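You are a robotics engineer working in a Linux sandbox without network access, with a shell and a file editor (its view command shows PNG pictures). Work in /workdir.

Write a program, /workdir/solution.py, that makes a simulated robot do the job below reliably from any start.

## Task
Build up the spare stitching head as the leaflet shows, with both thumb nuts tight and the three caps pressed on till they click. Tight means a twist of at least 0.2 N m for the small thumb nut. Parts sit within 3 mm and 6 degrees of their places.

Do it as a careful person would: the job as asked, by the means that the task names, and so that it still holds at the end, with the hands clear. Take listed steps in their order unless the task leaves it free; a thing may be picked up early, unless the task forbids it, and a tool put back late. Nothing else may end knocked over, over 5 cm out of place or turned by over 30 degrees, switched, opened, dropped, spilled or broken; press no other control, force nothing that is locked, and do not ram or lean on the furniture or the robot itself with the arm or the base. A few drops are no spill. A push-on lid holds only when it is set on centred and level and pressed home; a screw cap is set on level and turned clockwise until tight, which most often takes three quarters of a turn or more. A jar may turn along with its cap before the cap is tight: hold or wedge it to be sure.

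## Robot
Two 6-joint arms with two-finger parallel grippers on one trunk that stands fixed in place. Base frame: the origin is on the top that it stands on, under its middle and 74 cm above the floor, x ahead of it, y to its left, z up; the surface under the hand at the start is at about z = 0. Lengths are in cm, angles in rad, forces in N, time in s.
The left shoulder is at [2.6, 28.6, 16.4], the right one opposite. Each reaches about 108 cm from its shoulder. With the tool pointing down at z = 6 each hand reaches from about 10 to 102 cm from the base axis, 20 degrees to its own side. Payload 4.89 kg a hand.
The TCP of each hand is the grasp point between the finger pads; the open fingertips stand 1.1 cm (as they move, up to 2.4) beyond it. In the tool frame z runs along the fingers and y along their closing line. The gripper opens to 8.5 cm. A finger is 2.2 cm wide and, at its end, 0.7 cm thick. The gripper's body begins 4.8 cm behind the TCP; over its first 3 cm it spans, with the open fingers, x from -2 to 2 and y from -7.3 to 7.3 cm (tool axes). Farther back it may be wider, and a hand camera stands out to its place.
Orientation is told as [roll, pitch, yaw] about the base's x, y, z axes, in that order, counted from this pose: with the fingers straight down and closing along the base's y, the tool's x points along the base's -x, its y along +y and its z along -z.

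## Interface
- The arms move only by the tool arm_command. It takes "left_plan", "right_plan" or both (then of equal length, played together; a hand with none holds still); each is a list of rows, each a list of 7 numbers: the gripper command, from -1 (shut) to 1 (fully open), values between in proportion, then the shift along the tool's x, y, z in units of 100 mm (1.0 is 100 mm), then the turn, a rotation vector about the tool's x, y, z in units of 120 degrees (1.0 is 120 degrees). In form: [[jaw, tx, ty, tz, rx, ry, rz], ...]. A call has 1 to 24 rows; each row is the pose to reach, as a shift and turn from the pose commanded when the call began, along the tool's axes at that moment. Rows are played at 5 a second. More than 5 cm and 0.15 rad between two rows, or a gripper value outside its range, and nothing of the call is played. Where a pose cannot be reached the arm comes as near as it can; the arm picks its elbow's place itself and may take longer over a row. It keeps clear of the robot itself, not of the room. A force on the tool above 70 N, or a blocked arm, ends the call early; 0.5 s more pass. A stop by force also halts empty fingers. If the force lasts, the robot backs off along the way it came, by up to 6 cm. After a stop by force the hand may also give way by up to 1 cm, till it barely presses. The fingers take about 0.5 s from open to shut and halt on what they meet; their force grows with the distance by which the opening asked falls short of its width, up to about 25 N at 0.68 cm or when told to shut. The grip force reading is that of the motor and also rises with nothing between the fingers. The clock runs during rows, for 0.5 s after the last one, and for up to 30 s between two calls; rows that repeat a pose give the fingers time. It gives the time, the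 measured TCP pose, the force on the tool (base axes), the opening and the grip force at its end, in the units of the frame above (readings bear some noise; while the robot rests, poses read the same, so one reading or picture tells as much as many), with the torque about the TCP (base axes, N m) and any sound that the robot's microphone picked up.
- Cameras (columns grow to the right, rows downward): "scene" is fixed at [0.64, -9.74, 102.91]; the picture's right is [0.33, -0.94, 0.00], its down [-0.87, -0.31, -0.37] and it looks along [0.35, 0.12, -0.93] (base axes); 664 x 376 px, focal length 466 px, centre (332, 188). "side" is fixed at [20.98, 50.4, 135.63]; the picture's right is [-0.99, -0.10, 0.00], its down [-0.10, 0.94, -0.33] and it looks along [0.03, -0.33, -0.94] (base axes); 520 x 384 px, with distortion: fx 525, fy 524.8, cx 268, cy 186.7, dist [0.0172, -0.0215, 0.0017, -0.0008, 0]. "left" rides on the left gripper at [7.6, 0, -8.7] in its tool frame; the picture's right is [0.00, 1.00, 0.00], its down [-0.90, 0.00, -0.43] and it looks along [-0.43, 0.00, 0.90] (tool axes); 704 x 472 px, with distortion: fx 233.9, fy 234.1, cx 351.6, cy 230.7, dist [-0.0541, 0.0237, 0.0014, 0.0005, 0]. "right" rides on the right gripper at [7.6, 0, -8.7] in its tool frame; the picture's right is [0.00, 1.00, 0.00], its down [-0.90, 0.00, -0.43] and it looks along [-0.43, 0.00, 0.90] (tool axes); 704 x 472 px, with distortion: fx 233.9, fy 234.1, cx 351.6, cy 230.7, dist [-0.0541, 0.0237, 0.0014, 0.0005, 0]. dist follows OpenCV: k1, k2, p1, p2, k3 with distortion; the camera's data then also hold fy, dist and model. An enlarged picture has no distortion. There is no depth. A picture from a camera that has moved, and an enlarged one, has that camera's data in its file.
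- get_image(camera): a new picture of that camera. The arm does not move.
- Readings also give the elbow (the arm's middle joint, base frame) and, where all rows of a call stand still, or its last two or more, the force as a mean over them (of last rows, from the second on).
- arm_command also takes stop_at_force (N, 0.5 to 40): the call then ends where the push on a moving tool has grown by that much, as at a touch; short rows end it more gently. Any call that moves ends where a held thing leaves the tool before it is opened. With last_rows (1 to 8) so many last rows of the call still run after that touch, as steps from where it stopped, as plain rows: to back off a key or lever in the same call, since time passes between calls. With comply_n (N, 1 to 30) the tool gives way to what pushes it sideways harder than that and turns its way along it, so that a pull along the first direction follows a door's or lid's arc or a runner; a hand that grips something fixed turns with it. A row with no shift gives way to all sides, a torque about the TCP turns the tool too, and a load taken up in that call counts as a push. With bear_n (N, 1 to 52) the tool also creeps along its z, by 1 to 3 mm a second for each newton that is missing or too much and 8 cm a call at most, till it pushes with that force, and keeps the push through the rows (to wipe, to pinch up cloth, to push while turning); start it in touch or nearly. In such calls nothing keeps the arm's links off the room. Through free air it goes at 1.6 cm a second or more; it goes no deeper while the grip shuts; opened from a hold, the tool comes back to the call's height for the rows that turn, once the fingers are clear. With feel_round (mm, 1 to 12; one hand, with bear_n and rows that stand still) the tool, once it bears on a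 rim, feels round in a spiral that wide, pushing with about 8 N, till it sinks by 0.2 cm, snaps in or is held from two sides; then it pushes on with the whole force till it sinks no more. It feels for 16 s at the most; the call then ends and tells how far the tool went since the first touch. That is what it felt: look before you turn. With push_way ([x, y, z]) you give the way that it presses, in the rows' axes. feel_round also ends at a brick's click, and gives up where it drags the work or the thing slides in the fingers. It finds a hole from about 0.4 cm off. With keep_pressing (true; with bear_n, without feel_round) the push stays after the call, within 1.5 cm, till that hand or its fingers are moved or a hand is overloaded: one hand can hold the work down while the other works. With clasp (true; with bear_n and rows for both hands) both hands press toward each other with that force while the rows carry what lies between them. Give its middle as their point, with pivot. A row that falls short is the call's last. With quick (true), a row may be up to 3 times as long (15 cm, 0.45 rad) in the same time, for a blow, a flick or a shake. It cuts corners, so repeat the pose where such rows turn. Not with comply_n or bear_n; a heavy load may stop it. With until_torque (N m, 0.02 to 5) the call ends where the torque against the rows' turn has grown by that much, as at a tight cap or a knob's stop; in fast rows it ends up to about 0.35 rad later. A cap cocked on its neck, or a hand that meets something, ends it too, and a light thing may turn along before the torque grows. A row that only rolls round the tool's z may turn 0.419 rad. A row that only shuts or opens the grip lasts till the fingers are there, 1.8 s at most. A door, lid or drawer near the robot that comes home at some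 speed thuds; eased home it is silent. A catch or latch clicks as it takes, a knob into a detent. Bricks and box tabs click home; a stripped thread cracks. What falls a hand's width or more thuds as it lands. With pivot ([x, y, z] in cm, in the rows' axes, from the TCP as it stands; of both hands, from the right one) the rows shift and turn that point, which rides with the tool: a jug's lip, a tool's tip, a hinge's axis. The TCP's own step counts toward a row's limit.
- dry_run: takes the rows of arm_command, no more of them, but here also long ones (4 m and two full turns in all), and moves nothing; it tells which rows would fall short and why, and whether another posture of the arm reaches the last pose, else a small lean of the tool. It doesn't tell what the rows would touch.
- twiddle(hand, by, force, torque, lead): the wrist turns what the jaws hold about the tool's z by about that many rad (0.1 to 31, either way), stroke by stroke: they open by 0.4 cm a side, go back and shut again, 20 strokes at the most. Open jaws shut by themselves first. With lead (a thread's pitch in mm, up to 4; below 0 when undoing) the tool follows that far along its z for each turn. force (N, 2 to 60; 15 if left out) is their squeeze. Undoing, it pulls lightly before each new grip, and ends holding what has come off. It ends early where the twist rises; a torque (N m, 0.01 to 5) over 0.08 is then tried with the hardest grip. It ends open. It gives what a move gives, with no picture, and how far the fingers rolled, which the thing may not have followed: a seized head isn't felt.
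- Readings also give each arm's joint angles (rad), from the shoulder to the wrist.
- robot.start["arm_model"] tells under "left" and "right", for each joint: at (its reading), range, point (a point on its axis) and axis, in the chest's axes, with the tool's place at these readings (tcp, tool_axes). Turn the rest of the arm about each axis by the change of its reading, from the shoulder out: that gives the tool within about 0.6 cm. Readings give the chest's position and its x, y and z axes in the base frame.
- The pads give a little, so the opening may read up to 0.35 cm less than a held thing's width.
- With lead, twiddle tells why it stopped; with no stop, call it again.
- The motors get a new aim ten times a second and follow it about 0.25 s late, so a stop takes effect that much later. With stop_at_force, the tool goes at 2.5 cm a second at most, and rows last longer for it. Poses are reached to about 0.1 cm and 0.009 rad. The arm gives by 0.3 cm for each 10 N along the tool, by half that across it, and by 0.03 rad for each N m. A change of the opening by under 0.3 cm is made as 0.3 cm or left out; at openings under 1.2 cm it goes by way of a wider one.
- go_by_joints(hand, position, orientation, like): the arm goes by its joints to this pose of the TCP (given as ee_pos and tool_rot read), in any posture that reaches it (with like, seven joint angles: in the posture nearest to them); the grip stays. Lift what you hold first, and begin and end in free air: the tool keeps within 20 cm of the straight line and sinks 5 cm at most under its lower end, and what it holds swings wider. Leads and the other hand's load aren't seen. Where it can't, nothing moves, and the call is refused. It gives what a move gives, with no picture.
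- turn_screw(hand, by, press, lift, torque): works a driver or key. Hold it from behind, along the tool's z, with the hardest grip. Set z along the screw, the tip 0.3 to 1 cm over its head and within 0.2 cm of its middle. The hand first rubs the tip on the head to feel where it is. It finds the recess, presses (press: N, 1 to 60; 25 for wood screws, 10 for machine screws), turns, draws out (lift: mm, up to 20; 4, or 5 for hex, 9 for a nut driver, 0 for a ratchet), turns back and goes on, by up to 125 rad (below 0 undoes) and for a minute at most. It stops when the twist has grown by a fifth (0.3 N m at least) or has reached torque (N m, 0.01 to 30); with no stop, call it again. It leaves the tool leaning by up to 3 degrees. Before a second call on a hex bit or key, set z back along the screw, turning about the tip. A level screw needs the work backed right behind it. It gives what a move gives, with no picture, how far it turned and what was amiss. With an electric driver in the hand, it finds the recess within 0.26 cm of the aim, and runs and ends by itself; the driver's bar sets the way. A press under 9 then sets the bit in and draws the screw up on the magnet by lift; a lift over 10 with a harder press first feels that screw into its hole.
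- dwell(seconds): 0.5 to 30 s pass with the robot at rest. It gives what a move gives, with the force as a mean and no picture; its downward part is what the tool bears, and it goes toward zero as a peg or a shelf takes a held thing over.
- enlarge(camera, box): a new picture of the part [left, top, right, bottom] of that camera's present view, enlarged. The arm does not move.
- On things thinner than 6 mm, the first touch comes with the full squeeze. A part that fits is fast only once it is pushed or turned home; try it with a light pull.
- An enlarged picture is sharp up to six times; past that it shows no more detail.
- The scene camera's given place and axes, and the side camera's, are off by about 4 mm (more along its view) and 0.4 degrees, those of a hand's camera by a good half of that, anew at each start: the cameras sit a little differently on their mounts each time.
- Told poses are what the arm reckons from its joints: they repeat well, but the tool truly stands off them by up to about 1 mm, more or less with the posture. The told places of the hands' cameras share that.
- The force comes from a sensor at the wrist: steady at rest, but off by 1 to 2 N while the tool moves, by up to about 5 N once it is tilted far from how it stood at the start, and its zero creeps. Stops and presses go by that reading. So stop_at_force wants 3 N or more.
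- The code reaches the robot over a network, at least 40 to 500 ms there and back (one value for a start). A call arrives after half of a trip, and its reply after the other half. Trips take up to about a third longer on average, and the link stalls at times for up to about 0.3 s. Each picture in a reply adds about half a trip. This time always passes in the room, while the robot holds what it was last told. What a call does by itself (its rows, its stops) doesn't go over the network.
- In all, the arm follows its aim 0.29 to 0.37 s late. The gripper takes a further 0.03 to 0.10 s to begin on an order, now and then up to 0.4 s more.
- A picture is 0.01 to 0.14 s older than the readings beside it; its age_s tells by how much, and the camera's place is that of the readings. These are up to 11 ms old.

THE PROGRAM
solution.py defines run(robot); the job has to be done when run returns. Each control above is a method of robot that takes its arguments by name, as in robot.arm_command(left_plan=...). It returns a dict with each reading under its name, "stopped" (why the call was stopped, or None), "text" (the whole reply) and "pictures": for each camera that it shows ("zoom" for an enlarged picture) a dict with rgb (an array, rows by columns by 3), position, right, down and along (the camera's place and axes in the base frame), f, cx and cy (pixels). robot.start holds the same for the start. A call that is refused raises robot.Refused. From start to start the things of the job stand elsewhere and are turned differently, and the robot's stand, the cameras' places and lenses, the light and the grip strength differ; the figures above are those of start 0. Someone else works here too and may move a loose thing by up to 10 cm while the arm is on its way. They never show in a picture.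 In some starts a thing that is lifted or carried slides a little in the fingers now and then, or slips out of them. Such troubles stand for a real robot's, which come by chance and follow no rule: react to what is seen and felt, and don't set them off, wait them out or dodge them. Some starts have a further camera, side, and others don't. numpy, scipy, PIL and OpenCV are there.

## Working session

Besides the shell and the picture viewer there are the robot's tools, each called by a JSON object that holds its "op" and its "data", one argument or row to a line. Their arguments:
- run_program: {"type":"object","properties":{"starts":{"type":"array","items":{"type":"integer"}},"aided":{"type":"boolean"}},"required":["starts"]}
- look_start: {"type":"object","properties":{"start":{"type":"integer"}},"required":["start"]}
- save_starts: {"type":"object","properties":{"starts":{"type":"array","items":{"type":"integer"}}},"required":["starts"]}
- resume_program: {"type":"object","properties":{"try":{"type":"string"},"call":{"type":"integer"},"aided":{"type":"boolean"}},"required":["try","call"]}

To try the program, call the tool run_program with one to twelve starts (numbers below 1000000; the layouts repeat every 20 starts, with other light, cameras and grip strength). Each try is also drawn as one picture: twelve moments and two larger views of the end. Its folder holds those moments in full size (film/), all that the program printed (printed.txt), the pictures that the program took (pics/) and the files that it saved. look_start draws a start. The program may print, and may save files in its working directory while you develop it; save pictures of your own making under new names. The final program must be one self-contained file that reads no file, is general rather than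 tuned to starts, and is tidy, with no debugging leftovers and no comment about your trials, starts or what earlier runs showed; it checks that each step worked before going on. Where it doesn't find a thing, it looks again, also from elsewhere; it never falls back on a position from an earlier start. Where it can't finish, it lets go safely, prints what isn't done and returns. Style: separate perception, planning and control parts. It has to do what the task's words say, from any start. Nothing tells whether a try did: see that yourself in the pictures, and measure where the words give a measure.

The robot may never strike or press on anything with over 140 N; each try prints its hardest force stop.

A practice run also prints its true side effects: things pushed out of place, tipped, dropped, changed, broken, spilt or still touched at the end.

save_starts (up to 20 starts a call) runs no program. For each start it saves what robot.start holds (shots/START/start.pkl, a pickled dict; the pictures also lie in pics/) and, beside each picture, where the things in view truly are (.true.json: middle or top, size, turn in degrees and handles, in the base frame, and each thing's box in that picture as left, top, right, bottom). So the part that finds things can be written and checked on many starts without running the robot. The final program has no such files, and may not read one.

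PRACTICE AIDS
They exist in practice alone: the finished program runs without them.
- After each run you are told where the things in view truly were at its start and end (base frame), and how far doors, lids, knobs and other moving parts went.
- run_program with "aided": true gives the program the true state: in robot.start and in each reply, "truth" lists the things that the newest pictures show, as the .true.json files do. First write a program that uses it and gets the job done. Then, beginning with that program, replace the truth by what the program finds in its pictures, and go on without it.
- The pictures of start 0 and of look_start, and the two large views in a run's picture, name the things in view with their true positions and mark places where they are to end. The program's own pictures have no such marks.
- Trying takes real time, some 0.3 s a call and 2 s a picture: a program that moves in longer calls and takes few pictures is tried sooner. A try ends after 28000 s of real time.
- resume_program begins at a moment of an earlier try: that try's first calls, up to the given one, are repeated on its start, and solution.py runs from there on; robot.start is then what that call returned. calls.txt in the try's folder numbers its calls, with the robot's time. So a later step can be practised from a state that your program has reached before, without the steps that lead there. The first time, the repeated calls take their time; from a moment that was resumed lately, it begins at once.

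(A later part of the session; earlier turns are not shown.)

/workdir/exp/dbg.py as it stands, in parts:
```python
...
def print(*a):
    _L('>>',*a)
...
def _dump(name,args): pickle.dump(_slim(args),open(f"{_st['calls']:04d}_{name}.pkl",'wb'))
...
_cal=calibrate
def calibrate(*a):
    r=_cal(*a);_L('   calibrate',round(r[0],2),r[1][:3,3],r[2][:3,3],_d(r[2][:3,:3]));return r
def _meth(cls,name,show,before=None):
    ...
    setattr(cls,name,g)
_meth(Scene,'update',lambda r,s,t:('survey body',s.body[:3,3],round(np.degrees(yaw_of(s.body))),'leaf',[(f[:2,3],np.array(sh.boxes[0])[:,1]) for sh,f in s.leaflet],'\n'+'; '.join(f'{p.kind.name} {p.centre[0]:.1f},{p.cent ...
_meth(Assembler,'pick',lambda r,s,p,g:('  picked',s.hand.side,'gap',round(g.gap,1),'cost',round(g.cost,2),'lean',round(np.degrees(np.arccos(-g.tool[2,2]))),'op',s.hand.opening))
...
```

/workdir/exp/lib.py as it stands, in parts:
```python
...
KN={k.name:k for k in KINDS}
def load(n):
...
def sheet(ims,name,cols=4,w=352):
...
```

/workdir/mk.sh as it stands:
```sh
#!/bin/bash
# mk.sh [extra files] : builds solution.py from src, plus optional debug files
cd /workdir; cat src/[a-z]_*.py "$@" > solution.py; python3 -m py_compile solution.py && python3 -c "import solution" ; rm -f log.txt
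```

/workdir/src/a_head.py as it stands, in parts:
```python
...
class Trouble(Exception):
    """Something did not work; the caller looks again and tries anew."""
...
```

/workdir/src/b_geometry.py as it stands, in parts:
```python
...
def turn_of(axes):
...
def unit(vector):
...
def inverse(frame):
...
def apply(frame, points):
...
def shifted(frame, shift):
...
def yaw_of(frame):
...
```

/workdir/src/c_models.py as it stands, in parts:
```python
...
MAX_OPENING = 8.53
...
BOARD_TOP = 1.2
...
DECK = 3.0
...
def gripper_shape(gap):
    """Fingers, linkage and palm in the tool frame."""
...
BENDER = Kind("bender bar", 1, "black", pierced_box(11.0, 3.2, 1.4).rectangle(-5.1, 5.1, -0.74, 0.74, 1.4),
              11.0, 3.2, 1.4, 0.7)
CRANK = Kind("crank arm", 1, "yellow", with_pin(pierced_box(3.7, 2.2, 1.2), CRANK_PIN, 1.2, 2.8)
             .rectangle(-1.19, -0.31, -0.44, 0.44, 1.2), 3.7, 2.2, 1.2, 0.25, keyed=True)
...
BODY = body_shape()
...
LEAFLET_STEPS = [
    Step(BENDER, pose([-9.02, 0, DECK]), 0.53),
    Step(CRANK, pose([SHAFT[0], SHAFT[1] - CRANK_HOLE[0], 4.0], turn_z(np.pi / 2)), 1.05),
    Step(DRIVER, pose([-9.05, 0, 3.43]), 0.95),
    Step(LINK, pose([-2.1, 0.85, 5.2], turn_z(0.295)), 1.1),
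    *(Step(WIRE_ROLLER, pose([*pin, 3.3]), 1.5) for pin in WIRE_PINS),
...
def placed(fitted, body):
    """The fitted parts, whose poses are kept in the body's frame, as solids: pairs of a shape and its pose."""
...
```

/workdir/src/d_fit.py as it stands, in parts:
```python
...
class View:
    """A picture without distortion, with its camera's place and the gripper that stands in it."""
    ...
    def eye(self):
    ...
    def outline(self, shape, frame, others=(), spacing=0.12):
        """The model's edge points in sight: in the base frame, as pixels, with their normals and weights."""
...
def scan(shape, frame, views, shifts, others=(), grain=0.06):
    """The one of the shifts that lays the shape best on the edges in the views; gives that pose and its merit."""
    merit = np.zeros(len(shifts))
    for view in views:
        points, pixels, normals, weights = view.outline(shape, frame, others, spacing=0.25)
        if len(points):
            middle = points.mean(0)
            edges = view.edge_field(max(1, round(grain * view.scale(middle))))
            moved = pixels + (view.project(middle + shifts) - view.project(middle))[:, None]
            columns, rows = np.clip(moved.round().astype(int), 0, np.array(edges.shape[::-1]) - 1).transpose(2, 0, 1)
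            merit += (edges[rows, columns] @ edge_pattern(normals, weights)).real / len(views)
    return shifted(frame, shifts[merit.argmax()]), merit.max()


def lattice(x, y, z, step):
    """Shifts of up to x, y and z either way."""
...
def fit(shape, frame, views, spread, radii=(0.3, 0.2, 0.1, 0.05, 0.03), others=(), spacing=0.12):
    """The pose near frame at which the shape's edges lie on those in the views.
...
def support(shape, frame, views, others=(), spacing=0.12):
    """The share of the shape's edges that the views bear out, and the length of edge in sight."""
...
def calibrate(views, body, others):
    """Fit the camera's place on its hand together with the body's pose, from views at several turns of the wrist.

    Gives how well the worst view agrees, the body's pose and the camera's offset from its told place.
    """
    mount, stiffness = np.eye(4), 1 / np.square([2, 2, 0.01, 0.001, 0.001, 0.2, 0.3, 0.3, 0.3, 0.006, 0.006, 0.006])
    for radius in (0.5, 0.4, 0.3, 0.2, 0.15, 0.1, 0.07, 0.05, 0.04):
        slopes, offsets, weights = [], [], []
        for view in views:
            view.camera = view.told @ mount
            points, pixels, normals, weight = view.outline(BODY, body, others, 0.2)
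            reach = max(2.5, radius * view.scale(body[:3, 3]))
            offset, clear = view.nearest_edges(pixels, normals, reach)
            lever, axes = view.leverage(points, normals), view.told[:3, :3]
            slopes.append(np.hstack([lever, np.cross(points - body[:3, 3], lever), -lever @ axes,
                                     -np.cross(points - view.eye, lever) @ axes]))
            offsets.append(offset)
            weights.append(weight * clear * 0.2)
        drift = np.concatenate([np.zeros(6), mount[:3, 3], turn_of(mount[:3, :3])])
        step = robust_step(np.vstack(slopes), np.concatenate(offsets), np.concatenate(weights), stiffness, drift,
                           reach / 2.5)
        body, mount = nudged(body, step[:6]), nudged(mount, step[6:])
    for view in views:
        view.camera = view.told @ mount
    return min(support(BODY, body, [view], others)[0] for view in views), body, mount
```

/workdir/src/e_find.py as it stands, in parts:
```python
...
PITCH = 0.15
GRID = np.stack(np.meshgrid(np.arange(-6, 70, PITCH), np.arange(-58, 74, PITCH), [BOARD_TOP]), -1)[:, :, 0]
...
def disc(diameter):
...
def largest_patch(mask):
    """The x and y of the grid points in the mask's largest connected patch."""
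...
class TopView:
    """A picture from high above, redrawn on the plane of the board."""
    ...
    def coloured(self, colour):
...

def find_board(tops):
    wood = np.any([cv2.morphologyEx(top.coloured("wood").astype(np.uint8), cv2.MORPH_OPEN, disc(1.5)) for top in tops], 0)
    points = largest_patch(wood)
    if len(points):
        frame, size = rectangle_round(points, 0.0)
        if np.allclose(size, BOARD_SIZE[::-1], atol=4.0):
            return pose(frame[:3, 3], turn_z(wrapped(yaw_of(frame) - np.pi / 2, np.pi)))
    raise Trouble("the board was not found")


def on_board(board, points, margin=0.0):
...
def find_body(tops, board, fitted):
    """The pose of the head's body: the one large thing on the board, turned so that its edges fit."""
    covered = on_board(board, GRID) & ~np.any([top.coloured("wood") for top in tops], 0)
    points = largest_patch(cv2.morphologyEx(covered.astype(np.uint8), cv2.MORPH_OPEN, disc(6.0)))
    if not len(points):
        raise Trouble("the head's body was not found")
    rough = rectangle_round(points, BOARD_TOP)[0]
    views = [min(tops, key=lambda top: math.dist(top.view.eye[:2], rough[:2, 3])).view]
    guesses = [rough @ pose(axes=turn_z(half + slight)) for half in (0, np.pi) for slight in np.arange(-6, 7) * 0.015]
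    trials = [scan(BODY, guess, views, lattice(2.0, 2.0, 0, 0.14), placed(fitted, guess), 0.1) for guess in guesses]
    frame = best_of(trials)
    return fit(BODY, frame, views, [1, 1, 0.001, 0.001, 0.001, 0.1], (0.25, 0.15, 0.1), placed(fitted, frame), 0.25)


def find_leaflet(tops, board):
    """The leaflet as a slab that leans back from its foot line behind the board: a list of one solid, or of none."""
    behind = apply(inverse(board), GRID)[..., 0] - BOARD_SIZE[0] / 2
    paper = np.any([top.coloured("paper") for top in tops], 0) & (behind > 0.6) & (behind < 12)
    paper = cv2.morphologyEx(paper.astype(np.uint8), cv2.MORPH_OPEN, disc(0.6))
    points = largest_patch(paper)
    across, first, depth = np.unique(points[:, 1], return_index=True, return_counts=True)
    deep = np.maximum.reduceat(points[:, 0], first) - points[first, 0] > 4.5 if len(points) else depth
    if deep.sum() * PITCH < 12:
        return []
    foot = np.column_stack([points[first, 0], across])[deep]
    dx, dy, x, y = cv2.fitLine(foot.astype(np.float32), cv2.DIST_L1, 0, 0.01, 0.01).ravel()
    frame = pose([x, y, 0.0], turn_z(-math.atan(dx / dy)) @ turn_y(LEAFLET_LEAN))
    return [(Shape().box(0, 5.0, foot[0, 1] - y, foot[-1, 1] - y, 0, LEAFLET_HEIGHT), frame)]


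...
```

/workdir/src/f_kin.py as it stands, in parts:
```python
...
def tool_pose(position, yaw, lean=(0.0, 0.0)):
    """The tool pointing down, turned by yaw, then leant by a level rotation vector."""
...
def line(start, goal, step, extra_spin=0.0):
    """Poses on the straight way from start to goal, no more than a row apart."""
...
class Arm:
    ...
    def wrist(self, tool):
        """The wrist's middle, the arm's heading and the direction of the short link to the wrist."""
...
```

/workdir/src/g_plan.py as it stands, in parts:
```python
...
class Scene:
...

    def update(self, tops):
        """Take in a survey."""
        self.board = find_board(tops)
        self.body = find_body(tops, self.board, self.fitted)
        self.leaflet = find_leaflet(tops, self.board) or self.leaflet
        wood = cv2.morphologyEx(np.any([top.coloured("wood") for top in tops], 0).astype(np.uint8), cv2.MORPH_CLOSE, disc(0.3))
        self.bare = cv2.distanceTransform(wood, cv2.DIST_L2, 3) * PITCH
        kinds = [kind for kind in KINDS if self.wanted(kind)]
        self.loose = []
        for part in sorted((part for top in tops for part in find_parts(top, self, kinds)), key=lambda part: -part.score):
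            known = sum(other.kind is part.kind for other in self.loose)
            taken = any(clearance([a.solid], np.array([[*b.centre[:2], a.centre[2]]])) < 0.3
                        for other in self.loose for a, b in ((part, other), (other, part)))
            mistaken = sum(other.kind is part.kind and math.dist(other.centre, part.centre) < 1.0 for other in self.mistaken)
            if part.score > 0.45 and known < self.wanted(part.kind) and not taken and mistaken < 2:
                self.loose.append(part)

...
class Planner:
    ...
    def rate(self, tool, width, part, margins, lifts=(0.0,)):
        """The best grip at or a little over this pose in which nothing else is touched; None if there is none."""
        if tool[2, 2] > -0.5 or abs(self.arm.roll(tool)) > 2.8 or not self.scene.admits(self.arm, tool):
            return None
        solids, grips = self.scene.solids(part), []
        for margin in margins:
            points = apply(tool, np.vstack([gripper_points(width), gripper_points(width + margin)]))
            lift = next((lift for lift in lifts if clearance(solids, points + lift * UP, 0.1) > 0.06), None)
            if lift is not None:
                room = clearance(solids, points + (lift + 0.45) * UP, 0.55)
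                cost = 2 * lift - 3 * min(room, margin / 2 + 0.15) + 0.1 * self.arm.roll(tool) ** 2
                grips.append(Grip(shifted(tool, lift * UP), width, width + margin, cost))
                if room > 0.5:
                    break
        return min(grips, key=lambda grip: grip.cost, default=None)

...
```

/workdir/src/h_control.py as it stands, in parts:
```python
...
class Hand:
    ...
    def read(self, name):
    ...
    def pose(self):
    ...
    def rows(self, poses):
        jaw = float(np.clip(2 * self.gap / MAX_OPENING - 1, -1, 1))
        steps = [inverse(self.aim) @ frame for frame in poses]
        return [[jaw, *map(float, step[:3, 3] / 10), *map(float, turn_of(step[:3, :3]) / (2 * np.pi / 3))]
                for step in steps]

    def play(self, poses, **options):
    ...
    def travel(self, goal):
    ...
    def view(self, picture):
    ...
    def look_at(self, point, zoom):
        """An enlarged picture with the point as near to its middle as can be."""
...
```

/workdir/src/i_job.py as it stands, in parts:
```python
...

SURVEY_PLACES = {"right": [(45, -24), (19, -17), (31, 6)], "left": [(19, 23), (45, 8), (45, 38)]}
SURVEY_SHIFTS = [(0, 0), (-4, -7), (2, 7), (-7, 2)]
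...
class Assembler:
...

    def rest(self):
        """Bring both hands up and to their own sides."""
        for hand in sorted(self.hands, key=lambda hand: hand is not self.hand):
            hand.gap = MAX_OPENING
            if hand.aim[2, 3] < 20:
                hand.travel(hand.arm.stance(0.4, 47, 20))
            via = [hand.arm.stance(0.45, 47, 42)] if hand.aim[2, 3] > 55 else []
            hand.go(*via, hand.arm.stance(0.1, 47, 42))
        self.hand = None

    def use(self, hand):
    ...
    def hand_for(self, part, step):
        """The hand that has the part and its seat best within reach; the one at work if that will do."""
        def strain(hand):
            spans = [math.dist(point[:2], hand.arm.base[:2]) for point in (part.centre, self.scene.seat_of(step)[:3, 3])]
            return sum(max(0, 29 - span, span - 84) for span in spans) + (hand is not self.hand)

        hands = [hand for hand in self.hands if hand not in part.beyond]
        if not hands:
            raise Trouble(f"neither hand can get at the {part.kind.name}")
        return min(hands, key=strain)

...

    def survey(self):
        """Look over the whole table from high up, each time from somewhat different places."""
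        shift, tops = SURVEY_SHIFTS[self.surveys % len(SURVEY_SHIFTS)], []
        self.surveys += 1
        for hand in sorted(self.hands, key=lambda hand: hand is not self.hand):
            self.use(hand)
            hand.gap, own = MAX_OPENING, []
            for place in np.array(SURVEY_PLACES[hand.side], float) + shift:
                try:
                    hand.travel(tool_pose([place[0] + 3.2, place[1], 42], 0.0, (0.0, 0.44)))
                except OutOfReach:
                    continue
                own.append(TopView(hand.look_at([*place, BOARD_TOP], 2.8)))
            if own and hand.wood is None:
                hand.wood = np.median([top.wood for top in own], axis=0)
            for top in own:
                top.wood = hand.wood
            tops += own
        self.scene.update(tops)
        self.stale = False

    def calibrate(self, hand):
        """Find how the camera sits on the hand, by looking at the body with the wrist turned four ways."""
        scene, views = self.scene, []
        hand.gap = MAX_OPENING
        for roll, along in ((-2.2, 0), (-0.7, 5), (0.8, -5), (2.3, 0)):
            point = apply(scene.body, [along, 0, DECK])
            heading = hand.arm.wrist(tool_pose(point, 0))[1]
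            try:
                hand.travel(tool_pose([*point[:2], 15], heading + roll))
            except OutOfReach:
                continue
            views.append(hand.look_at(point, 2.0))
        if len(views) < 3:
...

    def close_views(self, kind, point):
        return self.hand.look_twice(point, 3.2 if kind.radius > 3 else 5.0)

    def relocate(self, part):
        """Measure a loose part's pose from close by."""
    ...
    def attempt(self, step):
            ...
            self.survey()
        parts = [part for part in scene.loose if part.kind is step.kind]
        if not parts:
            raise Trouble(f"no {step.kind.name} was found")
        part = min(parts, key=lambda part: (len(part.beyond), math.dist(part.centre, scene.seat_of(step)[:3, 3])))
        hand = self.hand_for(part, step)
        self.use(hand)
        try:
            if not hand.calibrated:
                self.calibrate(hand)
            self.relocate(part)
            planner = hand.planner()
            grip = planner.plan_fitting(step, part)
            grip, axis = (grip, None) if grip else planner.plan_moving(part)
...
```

View /workdir/v/a.png

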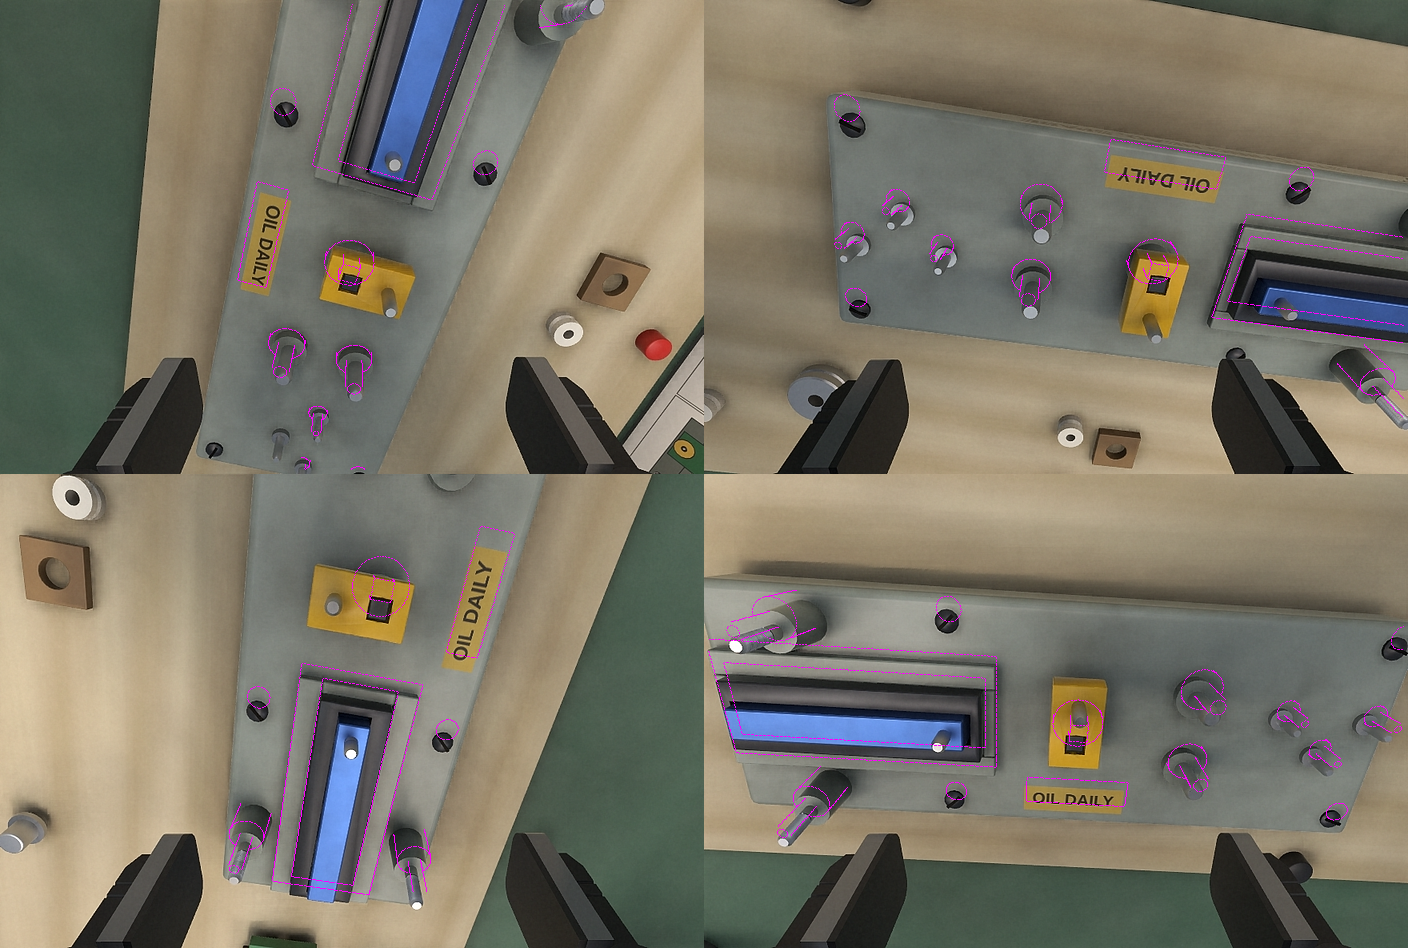

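```bash
cd /workdir; cat >> exp/lib.py <<'EOF'
import json
from PIL import Image
np.set_printoptions(precision=2,suppress=True,linewidth=170)
def unslim(o):
    if isinstance(o,tuple) and o and o[0]=='View':
        v=View.__new__(View);v.__dict__.update(o[1]);v.gripper=gripper_shape(o[1]['gap']);v.smoothed={};return v
    if isinstance(o,tuple) and o and o[0]=='Top':
        t=TopView(unslim(o[1]));t.wood=o[2];return t
    if isinstance(o,tuple) and o and o[0]=='Kind': return KN[o[1]]
    if isinstance(o,tuple) and o and o[0]=='Shape': return KN[o[1]].shape if o[1] in KN else BODY
    if isinstance(o,list): return [unslim(x) for x in o]
    return o
def rundir(n): return sorted(glob.glob(f'/workdir/runs/{int(n):03d}_*'))[0]+'/'
def pk(n,name): return unslim(pickle.load(open(glob.glob(rundir(n)+f'*{name}*.pkl')[0],'rb')))
EOF
cat > exp/e2.py <<'EOF'
exec(open('/workdir/exp/lib.py').read())
tops=pk(15,'0024_survey')[0]
sheet([t.view.rgb for t in tops],'v/a.png',3,500)
EOF
python3 exp/e2.py
```

```text
(no output)
```

View /workdir/v/a.png

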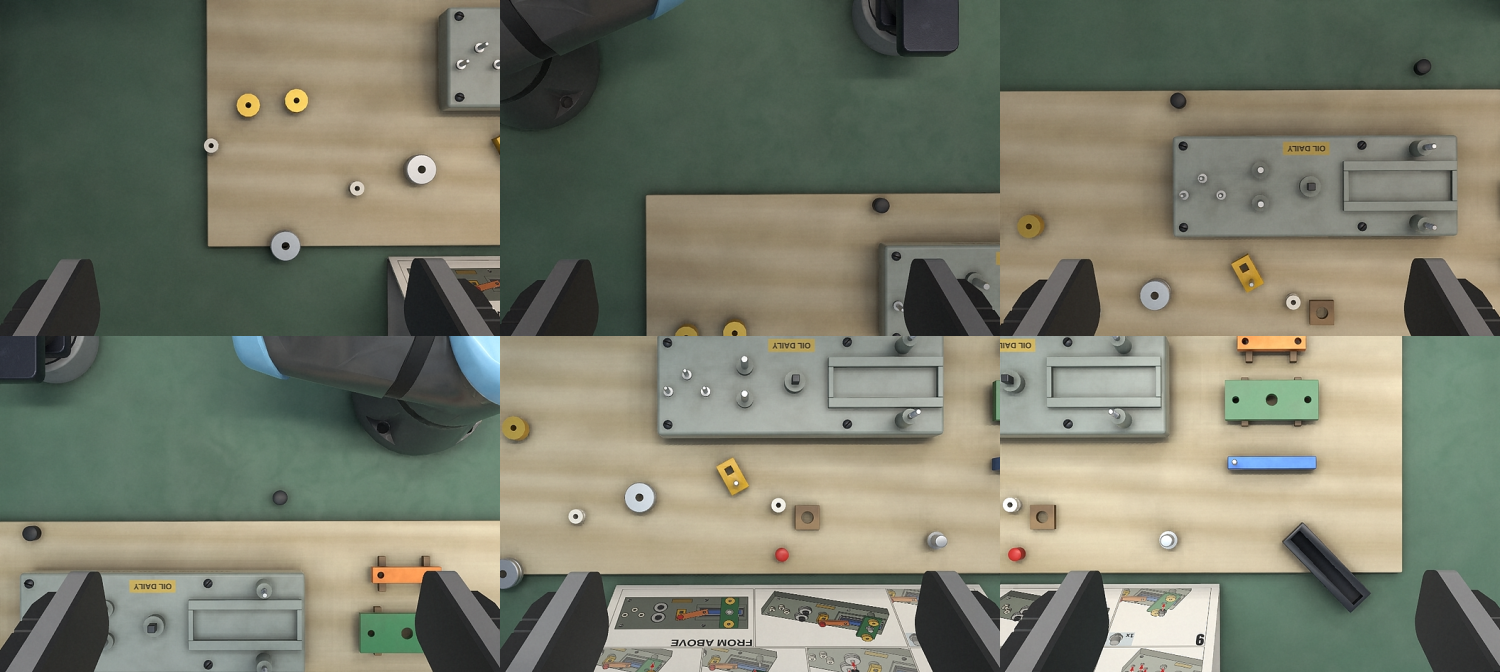

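```bash
cd /workdir; ls shots/0 shots/0/pics; cat > exp/e3.py <<'EOF'
exec(open('/workdir/exp/lib.py').read())
import matplotlib
EOF
python3 exp/e3.py; python3 - <<'EOF'
import json,glob
for s in range(20):
    th={}
    for f in glob.glob(f'/workdir/shots/{s}/pics/*.true.json'):
        d=json.load(open(f))
        d=d if isinstance(d,list) else d.get('things',d)
        for t in d:
            p=t.get('middle') or t.get('top')
            th[(t['name'],round(p[0]),round(p[1]))]=p
    print(s,' '.join(f"{k[0].split()[0][:3]}{k[0].split()[-1][:3]}({k[1]},{k[2]})" for k in sorted(th)))
EOF
```

```text
shots/0:
pics
start.pkl

shots/0/pics:
000_left.json
000_left.png
000_left.true.json
000_right.json
000_right.png
000_right.true.json
000_scene.json
000_scene.png
000_scene.true.json
000_side.json
000_side.png
000_side.true.jsonTraceback (most recent call last):
  File "/workdir/exp/e3.py", line 2, in <module>
    import matplotlib
ModuleNotFoundError: No module named 'matplotlib'
Traceback (most recent call last):
  File "<stdin>", line 9, in <module>
TypeError: 'NoneType' object is not subscriptable
```

```bash
cd /workdir; head -c 700 shots/0/pics/000_scene.true.json
```

```text
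{"time_s": 0.0, "things": [{"name": "stitching head body", "centre": [27.1, 8.0, 5.0], "size": [31.0, 11.0, 7.6], "yaw": -90.0, "tilt": 0, "foot_top_z": [1.2, 8.8], "box": [225, 183, 372, 273]}, {"name": "black bender bar", "centre": [44.9, 39.7, 1.9], "size": [11.0, 3.2, 1.4], "yaw": 34.0, "tilt": 0, "foot_top_z": [1.2, 2.6], "box": [195, 101, 216, 144]}, {"name": "blue driver bar", "centre": [34.6, 35.7, 2.7], "size": [9.8, 1.4, 2.9], "yaw": -109.0, "tilt": 0, "foot_top_z": [1.2, 4.1], "box": [185, 147, 219, 177]}, {"name": "yellow crank arm", "centre": [45.9, 12.2, 2.6], "size": [2.2, 3.7, 2.8], "yaw": 175.0, "tilt": 0, "foot_top_z": [1.2, 4.0], "box": [302, 144, 320, 159]}, {"name": "bro
```

```bash
cd /workdir; cat > exp/e3.py <<'EOF'
exec(open('/workdir/exp/lib.py').read())
LAY=[]
for s in range(20):
    th={}
    for f in glob.glob(f'/workdir/shots/{s}/pics/*.true.json'):
        for t in json.load(open(f))['things']:
            p=t['centre'];th[(t['name'],round(p[0]),round(p[1]))]=t
    LAY.append(list(th.values()))
pickle.dump(LAY,open('/workdir/data/layouts.pkl','wb'))
im=np.zeros((900,1400,3),np.uint8)+255
px=lambda x,y:(int(750-y*10),int(750-x*10))
for x in range(0,71,10): cv2.line(im,px(x,-60),px(x,70),(220,220,220));cv2.putText(im,str(x),px(x,74),0,.5,(0,0,0))
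for y in range(-60,71,10): cv2.line(im,px(0,y),px(70,y),(220,220,220));cv2.putText(im,str(y),px(-3,y),0,.5,(0,0,0))
for s,L in enumerate(LAY):
    for t in L:
        n=t['name'];c={'sti':(0,0,0),'bla':(90,90,90),'blu':(255,0,0),'yel':(0,200,220),'bro':(0,120,255),'ste':(150,120,120),'whi':(200,0,200),'gre':(0,150,0),'wir':(200,200,0),'red':(0,0,255),'sma':(0,100,140)}.get(n[:3],(0,255,0))
        cv2.putText(im,str(s),px(*t['centre'][:2]),0,.4,c)
cv2.imwrite('v/a.png',im)
print(sorted({t['name'] for L in LAY for t in L}))
print([(s,t['centre'][:2],t['yaw']) for s,L in enumerate(LAY) for t in L if 'body' in t['name']])
EOF
python3 exp/e3.py
```

```text
['black bender bar', 'black roller cap', 'blue driver bar', 'bronze drive link', 'green face plate', 'red crank cap', 'small thumb nut', 'steel feed roller', 'stitching head body', 'white wire roller', 'wire swivel', 'yellow crank arm']
[(0, [27.1, 8.0], -90.0), (1, [32.1, 13.0], -90.0), (2, [32.1, 13.0], -90.0), (3, [32.1, 13.0], -90.0), (4, [26.7, 9.3], 92.0), (5, [31.9, 11.1], -90.0), (6, [27.1, 13.0], -90.0), (7, [32.1, 3.0], -90.0), (8, [32.1, 13.0], -90.0), (9, [32.1, 3.0], -90.0), (10, [27.1, 13.0], -90.0), (11, [27.1, 3.0], -90.0), (12, [32.1, 13.0], -90.0), (13, [32.1, 13.0], -90.0), (14, [32.1, 13.0], -90.0), (15, [32.1, 13.0], -90.0), (16, [27.1, 8.0], -90.0), (17, [27.1, 8.0], -90.0), (18, [27.1, 3.0], -90.0), (19, [32.1, 13.0], -90.0)]
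```

View /workdir/v/a.png

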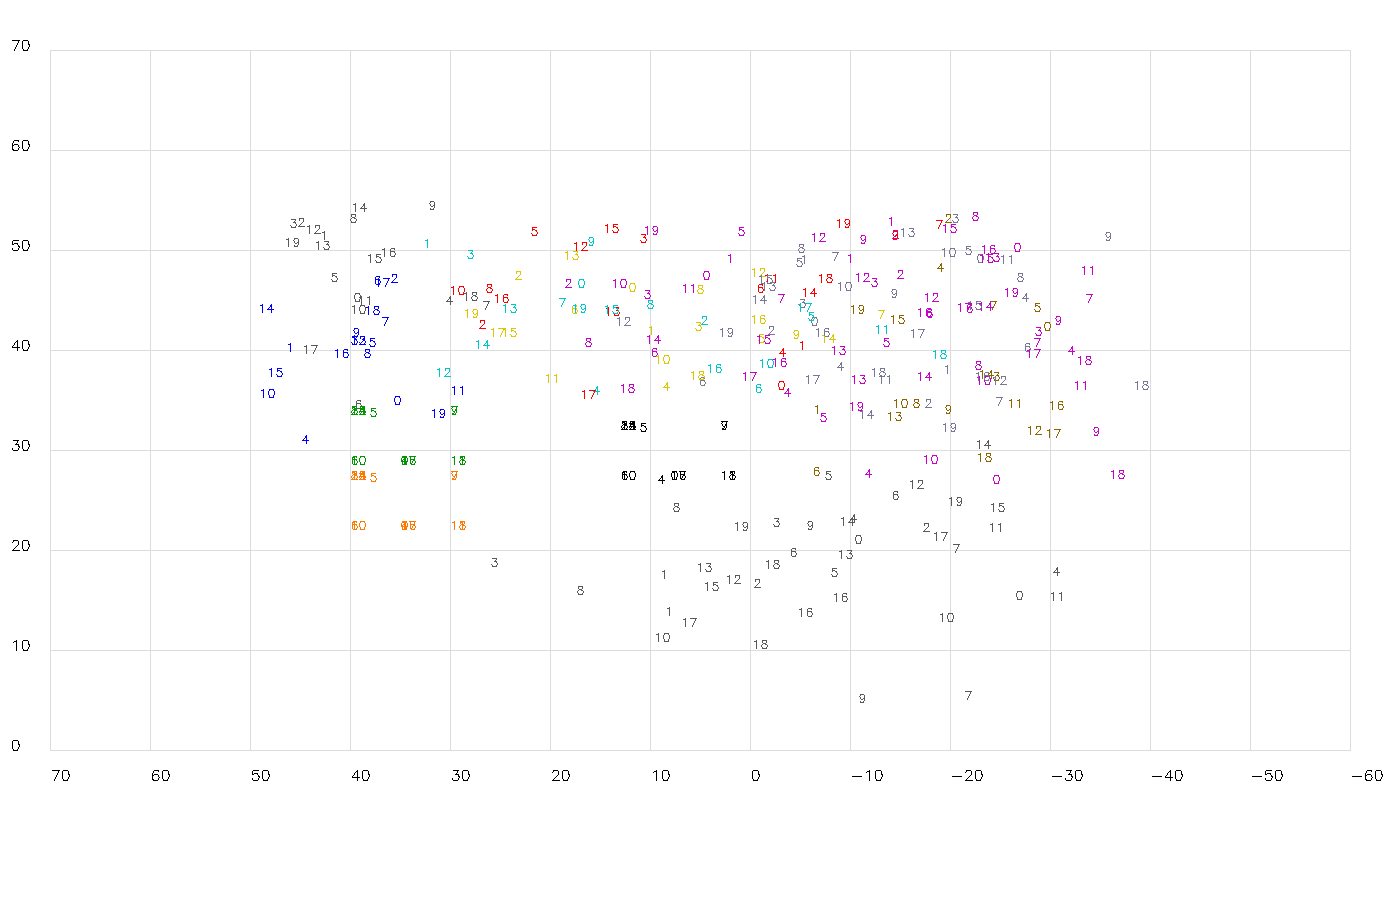

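```bash
cd /workdir; python3 - <<'EOF'
import re
def sub(f,a,b,n=1):
    s=open(f).read(); assert s.count(a)>=1,(f,a); open(f,'w').write(s.replace(a,b) if n==0 else s.replace(a,b,n))
sub('src/d_fit.py','''    mount, stiffness = np.eye(4), 1 / np.square([2, 2, 0.01, 0.001, 0.001, 0.2, 0.3, 0.3, 0.3, 0.006, 0.006, 0.006])
    for radius in (0.5, 0.4, 0.3, 0.2, 0.15, 0.1, 0.07, 0.05, 0.04):
''','''    for view in views:
        view.camera = view.told
    shifts = [scan(BODY, body, [view], lattice(2.4, 2.4, 0, 0.1), others, 0.1)[0][:2, 3] - body[:2, 3] for view in views]
    causes = np.vstack([np.hstack([np.eye(2), -view.tool[:2, :2]]) for view in views])
    rough = np.linalg.lstsq(causes, np.concatenate(shifts), rcond=None)[0]
    body, mount = shifted(body, [*rough[:2], 0]), pose(views[0].told[:3, :3].T @ views[0].tool[:3, :2] @ rough[2:])
    stiffness = 1 / np.square([2, 2, 0.01, 0.001, 0.001, 0.2, 0.3, 0.3, 0.3, 0.006, 0.006, 0.006])
    for radius in (0.4, 0.3, 0.2, 0.15, 0.1, 0.07, 0.05, 0.04):
''')
sub('src/e_find.py','''def find_board(tops):
''','''def find_board(tops):
    """The board's pose; None if the views do not show all of it."""
''')
sub('src/e_find.py','''    raise Trouble("the board was not found")
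''','''    return None
''')
sub('src/e_find.py','''    covered = on_board(board, GRID) & ~np.any([top.coloured("wood") for top in tops], 0)
''','''    seen, wood = np.any([top.seen for top in tops], 0), np.any([top.coloured("wood") for top in tops], 0)
    covered = on_board(board, GRID) & seen & ~wood
''')
sub('src/e_find.py','''    views = [min(tops, key=lambda top: math.dist(top.view.eye[:2], rough[:2, 3])).view]
''','''    views = [max((top.view for top in tops), key=lambda view: view.outline(BODY, rough, spacing=0.5)[3].sum())]
''')
sub('src/e_find.py','''    return fit(BODY, frame, views, [1, 1, 0.001, 0.001, 0.001, 0.1], (0.25, 0.15, 0.1), placed(fitted, frame), 0.25)
''','''    frame = fit(BODY, frame, views, [1, 1, 0.001, 0.001, 0.001, 0.1], (0.25, 0.15, 0.1), placed(fitted, frame), 0.25)
    if support(BODY, frame, views, placed(fitted, frame))[0] < 0.5:
        raise Trouble("the head's body was not found")
    return frame
''')
sub('src/g_plan.py','''    def update(self, tops):
        """Take in a survey."""
        self.board = find_board(tops)
        self.body = find_body(tops, self.board, self.fitted)
        self.leaflet = find_leaflet(tops, self.board) or self.leaflet
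''','''    def update_setting(self, tops):
        """Find the board, the body and the leaflet in a survey."""
        board = find_board(tops)
        self.board = self.board if board is None else board
        if self.board is None:
            raise Trouble("the board was not found")
        self.leaflet = find_leaflet(tops, self.board) or self.leaflet
        self.body = find_body(tops, self.board, self.fitted)

    def update_parts(self, tops):
        """Find the loose parts and the bare stretches of the board in a survey."""
''')
sub('src/h_control.py','''        steps = [inverse(self.aim) @ frame for frame in poses]
        return [[jaw, *map(float, step[:3, 3] / 10), *map(float, turn_of(step[:3, :3]) / (2 * np.pi / 3))]
                for step in steps]
''','''        rows, swing = [], np.zeros(3)
        for step in inverse(self.aim) @ np.array(poses):
            short = turn_of(step[:3, :3])
            swing = min(short, short - 2 * np.pi * unit(short), key=lambda way: math.dist(way, swing))
            rows.append([jaw, *map(float, step[:3, 3] / 10), *map(float, swing / (2 * np.pi / 3))])
        return rows
''')
s=open('src/i_job.py').read()
a=s.index('    def survey(self):');b=s.index('    def close_views(')
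s=s[:a]+'''    def survey(self):
        """Look over the whole table from high up, each time from somewhat different places."""
        shift, views = SURVEY_SHIFTS[self.surveys % len(SURVEY_SHIFTS)], {}
        self.surveys += 1
        for hand in self.hands_in_turn():
            self.use(hand)
            views[hand] = hand.look_down(np.array(SURVEY_PLACES[hand.side], float) + shift)
        self.scene.update_setting([top for hand in views for top in hand.top_views(views[hand])])
        for hand in self.hands_in_turn():
            if not hand.calibrated:
                self.use(hand)
                self.calibrate(hand)
        self.scene.update_parts([top for hand in views for top in hand.top_views(views[hand])])
        self.stale = False

    def calibrate(self, hand):
        """Find how the camera sits on the hand, by looking at the body with the wrist turned four ways."""
        scene, views = self.scene, []
        for roll, along in ((-2.2, 0), (-0.7, 5), (0.8, -5), (2.3, 0)):
            point = apply(scene.body, [along, 0, DECK])
            heading = hand.arm.wrist(tool_pose(point, 0))[1]
            try:
                hand.travel(tool_pose([*point[:2], 15], heading + roll))
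            except OutOfReach:
                continue
            views.append(hand.look_at(point, 2.0))
        if len(views) >= 3:
            agreement, body, mount = calibrate(views, scene.body, placed(scene.fitted, scene.body))
            if agreement < 0.6:
                raise Trouble("the body is not where it was seen")
            scene.body, hand.mount, hand.calibrated = body, mount, True

'''+s[b:]
s=s.replace('''    def rest(self):
        """Bring both hands up and to their own sides."""
        for hand in sorted(self.hands, key=lambda hand: hand is not self.hand):
''','''    def hands_in_turn(self):
        return sorted(self.hands, key=lambda hand: hand is not self.hand)

    def rest(self):
        """Bring both hands up and to their own sides."""
        for hand in self.hands_in_turn():
''')
s=s.replace('''        hands = [hand for hand in self.hands if hand not in part.beyond]
''','''        hands = [hand for hand in self.hands if hand.calibrated and hand not in part.beyond]
''')
s=s.replace('''            if not hand.calibrated:
                self.calibrate(hand)
            self.relocate(part)
''','''            self.relocate(part)
''')
s=s.replace('''"left": [(19, 23), (45, 8), (45, 38)]}''','''"left": [(19, 20), (45, 8), (47, 38), (31, 38)]}''')
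open('src/i_job.py','w').write(s)
open('src/h_control.py','a').write('''
    def look_down(self, places):
        """Views from high above those of the places that can be reached, with the camera looking straight down."""
        self.gap, views = MAX_OPENING, []
        for x, y in places:
            try:
                self.travel(tool_pose([x + 3.2, y, 42], 0.0, (0.0, 0.44)))
            except OutOfReach:
                continue
            views.append(self.look_at([x, y, BOARD_TOP], 2.8))
        return views

    def top_views(self, views):
        """The views redrawn on the board's plane, by what is now known of this camera's place and colour cast."""
        for view in views:
            view.camera = view.told @ self.mount
        tops = [TopView(view) for view in views]
        if tops and self.wood is None:
            self.wood = np.median([top.wood for top in tops], axis=0)
        for top in tops:
            top.wood = self.wood
        return tops
''')
sub('exp/dbg.py',"_meth(Scene,'update',","_meth(Scene,'update_setting',lambda r,s,t:('setting',s.board[:2,3],s.body[:3,3],round(support(BODY,s.body,[max((top.view for top in t), key=lambda view: view.outline(BODY, s.body, spacing=0.5)[3].sum())],placed(s.fitted,s.body))[0],2)),lambda s,t:_dump('setting',[t]))\n_meth(Scene,'update_parts',")
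sub('exp/dbg.py',"r=_cal(*a);","_dump('calibrate',a);r=_cal(*a);")
EOF
cat >> exp/e1.py <<'EOF'
for d in ([0,0,0],[1,1,0],[-1,1.2,0]):
    r=calibrate(views,shifted(body,d),[(BENDER.shape,body@LEAFLET_STEPS[0].seat),(CRANK.shape,body@LEAFLET_STEPS[1].seat)]);print(r[0],r[1][:3,3],r[2][:3,3],np.degrees(turn_of(r[2][:3,:3])))
for n in ('0024','0182','0218','0238'):
    tops=pk(15,n+'_survey')[0];b=pose([37.1,13,0])
    try: f=find_body(tops,b,{} if n=='0024' else {s:s.seat for s in LEAFLET_STEPS[:3]});print(n,len(tops),f[:3,3],yaw_of(f))
    except Trouble as e: print(n,len(tops),e)
EOF
python3 exp/e1.py
```

```text
0.8344562236602115 [32.13 13.04  1.2 ] [-0.04 -0.39 -0.34] [0.28 0.19 0.21]
0.8344923506449898 [32.13 13.04  1.2 ] [-0.04 -0.39 -0.34] [0.28 0.19 0.21]
0.8344931423079712 [32.13 13.04  1.2 ] [-0.04 -0.39 -0.34] [0.28 0.19 0.21]
0024 6 [32.78 12.89  1.2 ] -1.5680068462360108
0182 3 the head's body was not found
0218 3 the head's body was not found
0238 5 the head's body was not found
```

```bash
cd /workdir; cat > exp/e2.py <<'EOF'
exec(open('/workdir/exp/lib.py').read())
ims=[]
for n in ('0182','0238'):
    tops=pk(15,n+'_survey')[0];board=pose([37.1,13,0])
    seen, wood = np.any([top.seen for top in tops], 0), np.any([top.coloured("wood") for top in tops], 0)
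    covered = on_board(board, GRID) & seen & ~wood
    ims+=[t.view.rgb for t in tops]
    ims.append(cv2.resize(np.dstack([covered,wood,seen]).astype(np.uint8).transpose(1,0,2)*200,(704,472)))
sheet(ims,'v/a.png',4,380)
EOF
python3 exp/e2.py
```

```text
(no output)
```

View /workdir/v/a.png

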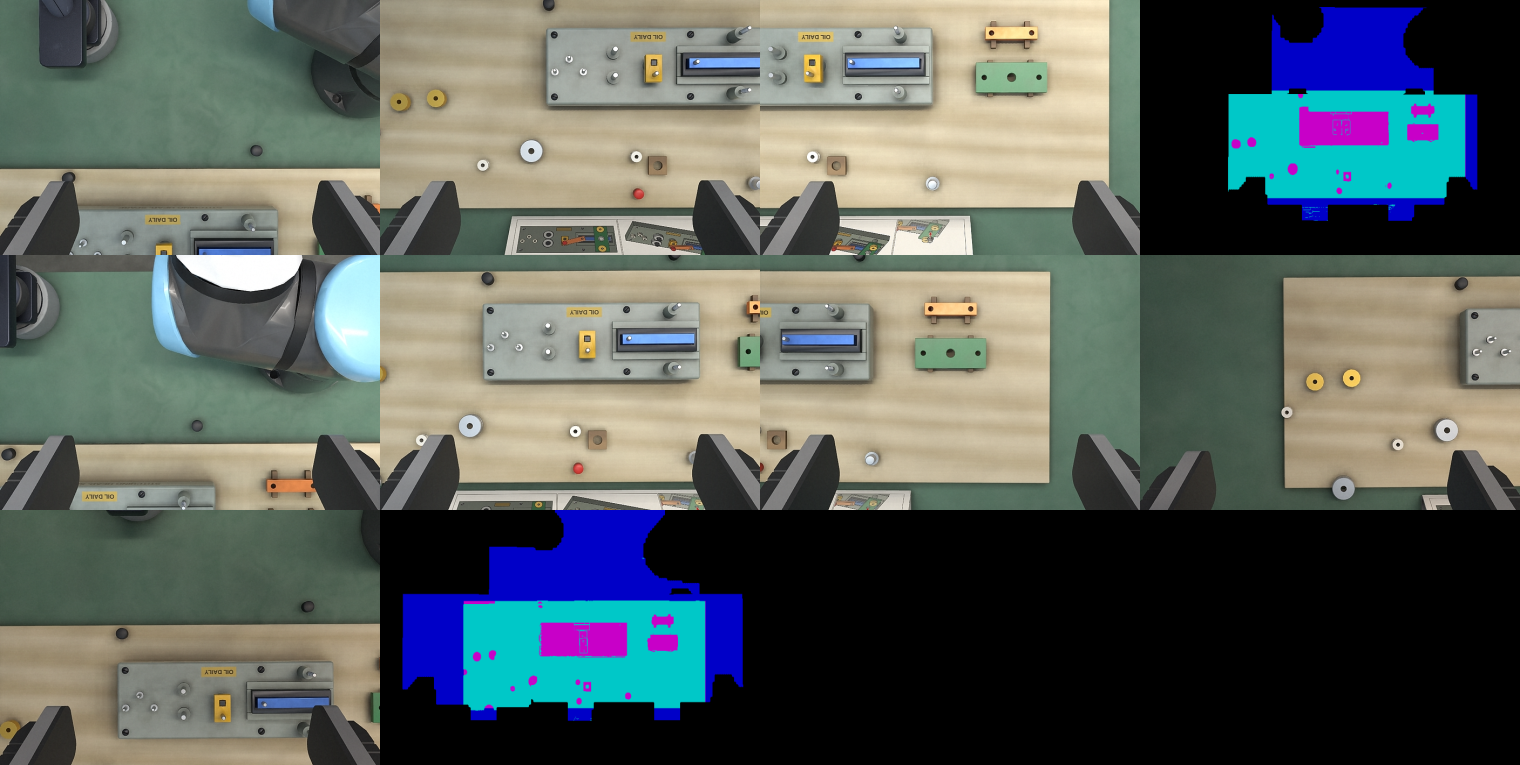

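```bash
cd /workdir; cat > exp/ed.py <<'EOF'
def sub(f,a,b,n=1):
    f='/workdir/'+f
    s=open(f).read(); assert s.count(a)>=1,(f,a); open(f,'w').write(s.replace(a,b) if n==0 else s.replace(a,b,n))
def between(f,a,b,new):
    f='/workdir/'+f
    s=open(f).read(); i=s.index(a); j=s.index(b,i) if b else len(s); open(f,'w').write(s[:i]+new+s[j:])
EOF
python3 - <<'EOF'
exec(open('/workdir/exp/ed.py').read())
sub('src/e_find.py','''def find_board(tops):
    """The board's pose; None if the views do not show all of it."""
    wood = np.any([cv2.morphologyEx(top.coloured("wood").astype(np.uint8), cv2.MORPH_OPEN, disc(1.5)) for top in tops], 0)
    points = largest_patch(wood)
''','''def opened(mask, diameter):
    """The mask without what is narrower than the diameter."""
    return cv2.morphologyEx(mask.astype(np.uint8), cv2.MORPH_OPEN, disc(diameter)) > 0


def find_wood(tops):
    return np.any([opened(top.coloured("wood"), 1.2) for top in tops], 0)


def find_board(tops):
    """The board's pose; None if the views do not show all of it."""
    points = largest_patch(find_wood(tops))
''')
sub('src/e_find.py','''    seen, wood = np.any([top.seen for top in tops], 0), np.any([top.coloured("wood") for top in tops], 0)
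    covered = on_board(board, GRID) & seen & ~wood
    points = largest_patch(cv2.morphologyEx(covered.astype(np.uint8), cv2.MORPH_OPEN, disc(6.0)))
''','''    covered = on_board(board, GRID) & np.any([top.seen for top in tops], 0) & ~find_wood(tops)
    points = largest_patch(opened(covered, 8.0))
''')
sub('src/e_find.py','''    paper = cv2.morphologyEx(paper.astype(np.uint8), cv2.MORPH_OPEN, disc(0.6))
    points = largest_patch(paper)
''','''    points = largest_patch(opened(paper, 0.6))
''')
sub('src/g_plan.py','''        wood = cv2.morphologyEx(np.any([top.coloured("wood") for top in tops], 0).astype(np.uint8), cv2.MORPH_CLOSE, disc(0.3))
        self.bare = cv2.distanceTransform(wood, cv2.DIST_L2, 3) * PITCH
''','''        self.bare = cv2.distanceTransform(np.uint8(~opened(~find_wood(tops), 0.3)), cv2.DIST_L2, 3) * PITCH
''')
EOF
python3 exp/e1.py | tail -4; ./mk.sh exp/dbg.py
```

```text
0024 6 [32.78 12.89  1.2 ] -1.5680746552191345
0182 3 [32.03 12.93  1.2 ] -1.5707380590855737
0218 3 [32.04 12.91  1.2 ] -1.5699776351075356
0238 5 [32.05 12.94  1.2 ] -1.570693948709817
```

{"op": "run_program", "data": {
  "starts": [103],
  "aided": true
}}

```text
start 103: the program ran to its end; ended at 1397 s after 768 calls; force stops 0; side effects: none; picture: runs/016_start103/film.png
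truly, at the start (base frame, cm): stitching head body middle [32.1, 13.0, 5.0], turned -90.0 degrees; black bender bar middle [52.3, 46.1, 1.9], turned 44.0 degrees; blue driver bar middle [40.6, 40.0, 2.7], turned -90.0 degrees; yellow crank arm middle [42.0, 5.6, 2.6], turned -61.0 degrees; bronze drive link middle [27.1, 40.0, 2.3], turned -90.0 degrees; steel feed roller middle [44.3, -4.8, 1.9], turned -70.0 degrees; steel feed roller middle [52.8, -20.1, 1.9], turned -68.0 degrees; white wire roller middle [45.2, 10.7, 1.8], turned 93.0 degrees; white wire roller middle [46.4, -12.0, 1.8], turned -164.0 degrees; white wire roller middle [41.5, -28.4, 1.8], turned 85.0 degrees; green face plate middle [33.6, 40.0, 2.3], turned -90.0 degrees; wire swivel middle [49.2, 28.4, 2.4], turned -135.0 degrees; red crank cap middle [50.8, 11.1, 1.8], turned 40.0 degrees; black roller cap middle [18.4, 26.0, 0.6], turned 3.0 degrees; small thumb nut middle [37.0, -24.2, 1.9], turned 103.0 degrees; black roller cap middle [22.4, -2.2, 1.8], turned 86.0 degrees
truly, at the end (base frame, cm): stitching head body middle [32.1, 13.0, 5.0], turned -90.0 degrees; black bender bar middle [32.1, 22.0, 4.9], turned 90.0 degrees; blue driver bar middle [32.1, 22.0, 6.1], turned -90.0 degrees; yellow crank arm middle [32.8, 12.3, 6.6], turned -90.0 degrees; bronze drive link middle [32.9, 15.1, 6.8], turned -74.0 degrees; steel feed roller middle [33.9, 7.0, 5.5], turned -56.0 degrees; steel feed roller middle [30.4, 7.0, 5.5], turned -67.0 degrees; white wire roller middle [31.2, 0.8, 5.1], turned 108.0 degrees; white wire roller middle [33.0, 2.8, 5.1], turned -134.0 degrees; white wire roller middle [33.0, -1.2, 5.1], turned 54.0 degrees; green face plate middle [32.0, 24.0, 6.9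], turned -180.0 degrees; wire swivel middle [32.0, 24.0, 7.7], turned -150.0 degrees; red crank cap middle [33.7, 12.3, 7.9], turned -7.0 degrees; black roller cap middle [30.3, 7.0, 6.9], turned -42.0 degrees; small thumb nut middle [28.1, 24.0, 8.0], turned 137.0 degrees; black roller cap middle [33.8, 7.0, 6.9], turned 87.0 degrees
[103] the bender bar does not sit right yet
[131] the bender bar does not sit right yet
[230] the driver bar does not sit right yet
[564] the fingers did not close on the crank cap; looking again
[768] the stitching head is built up
```

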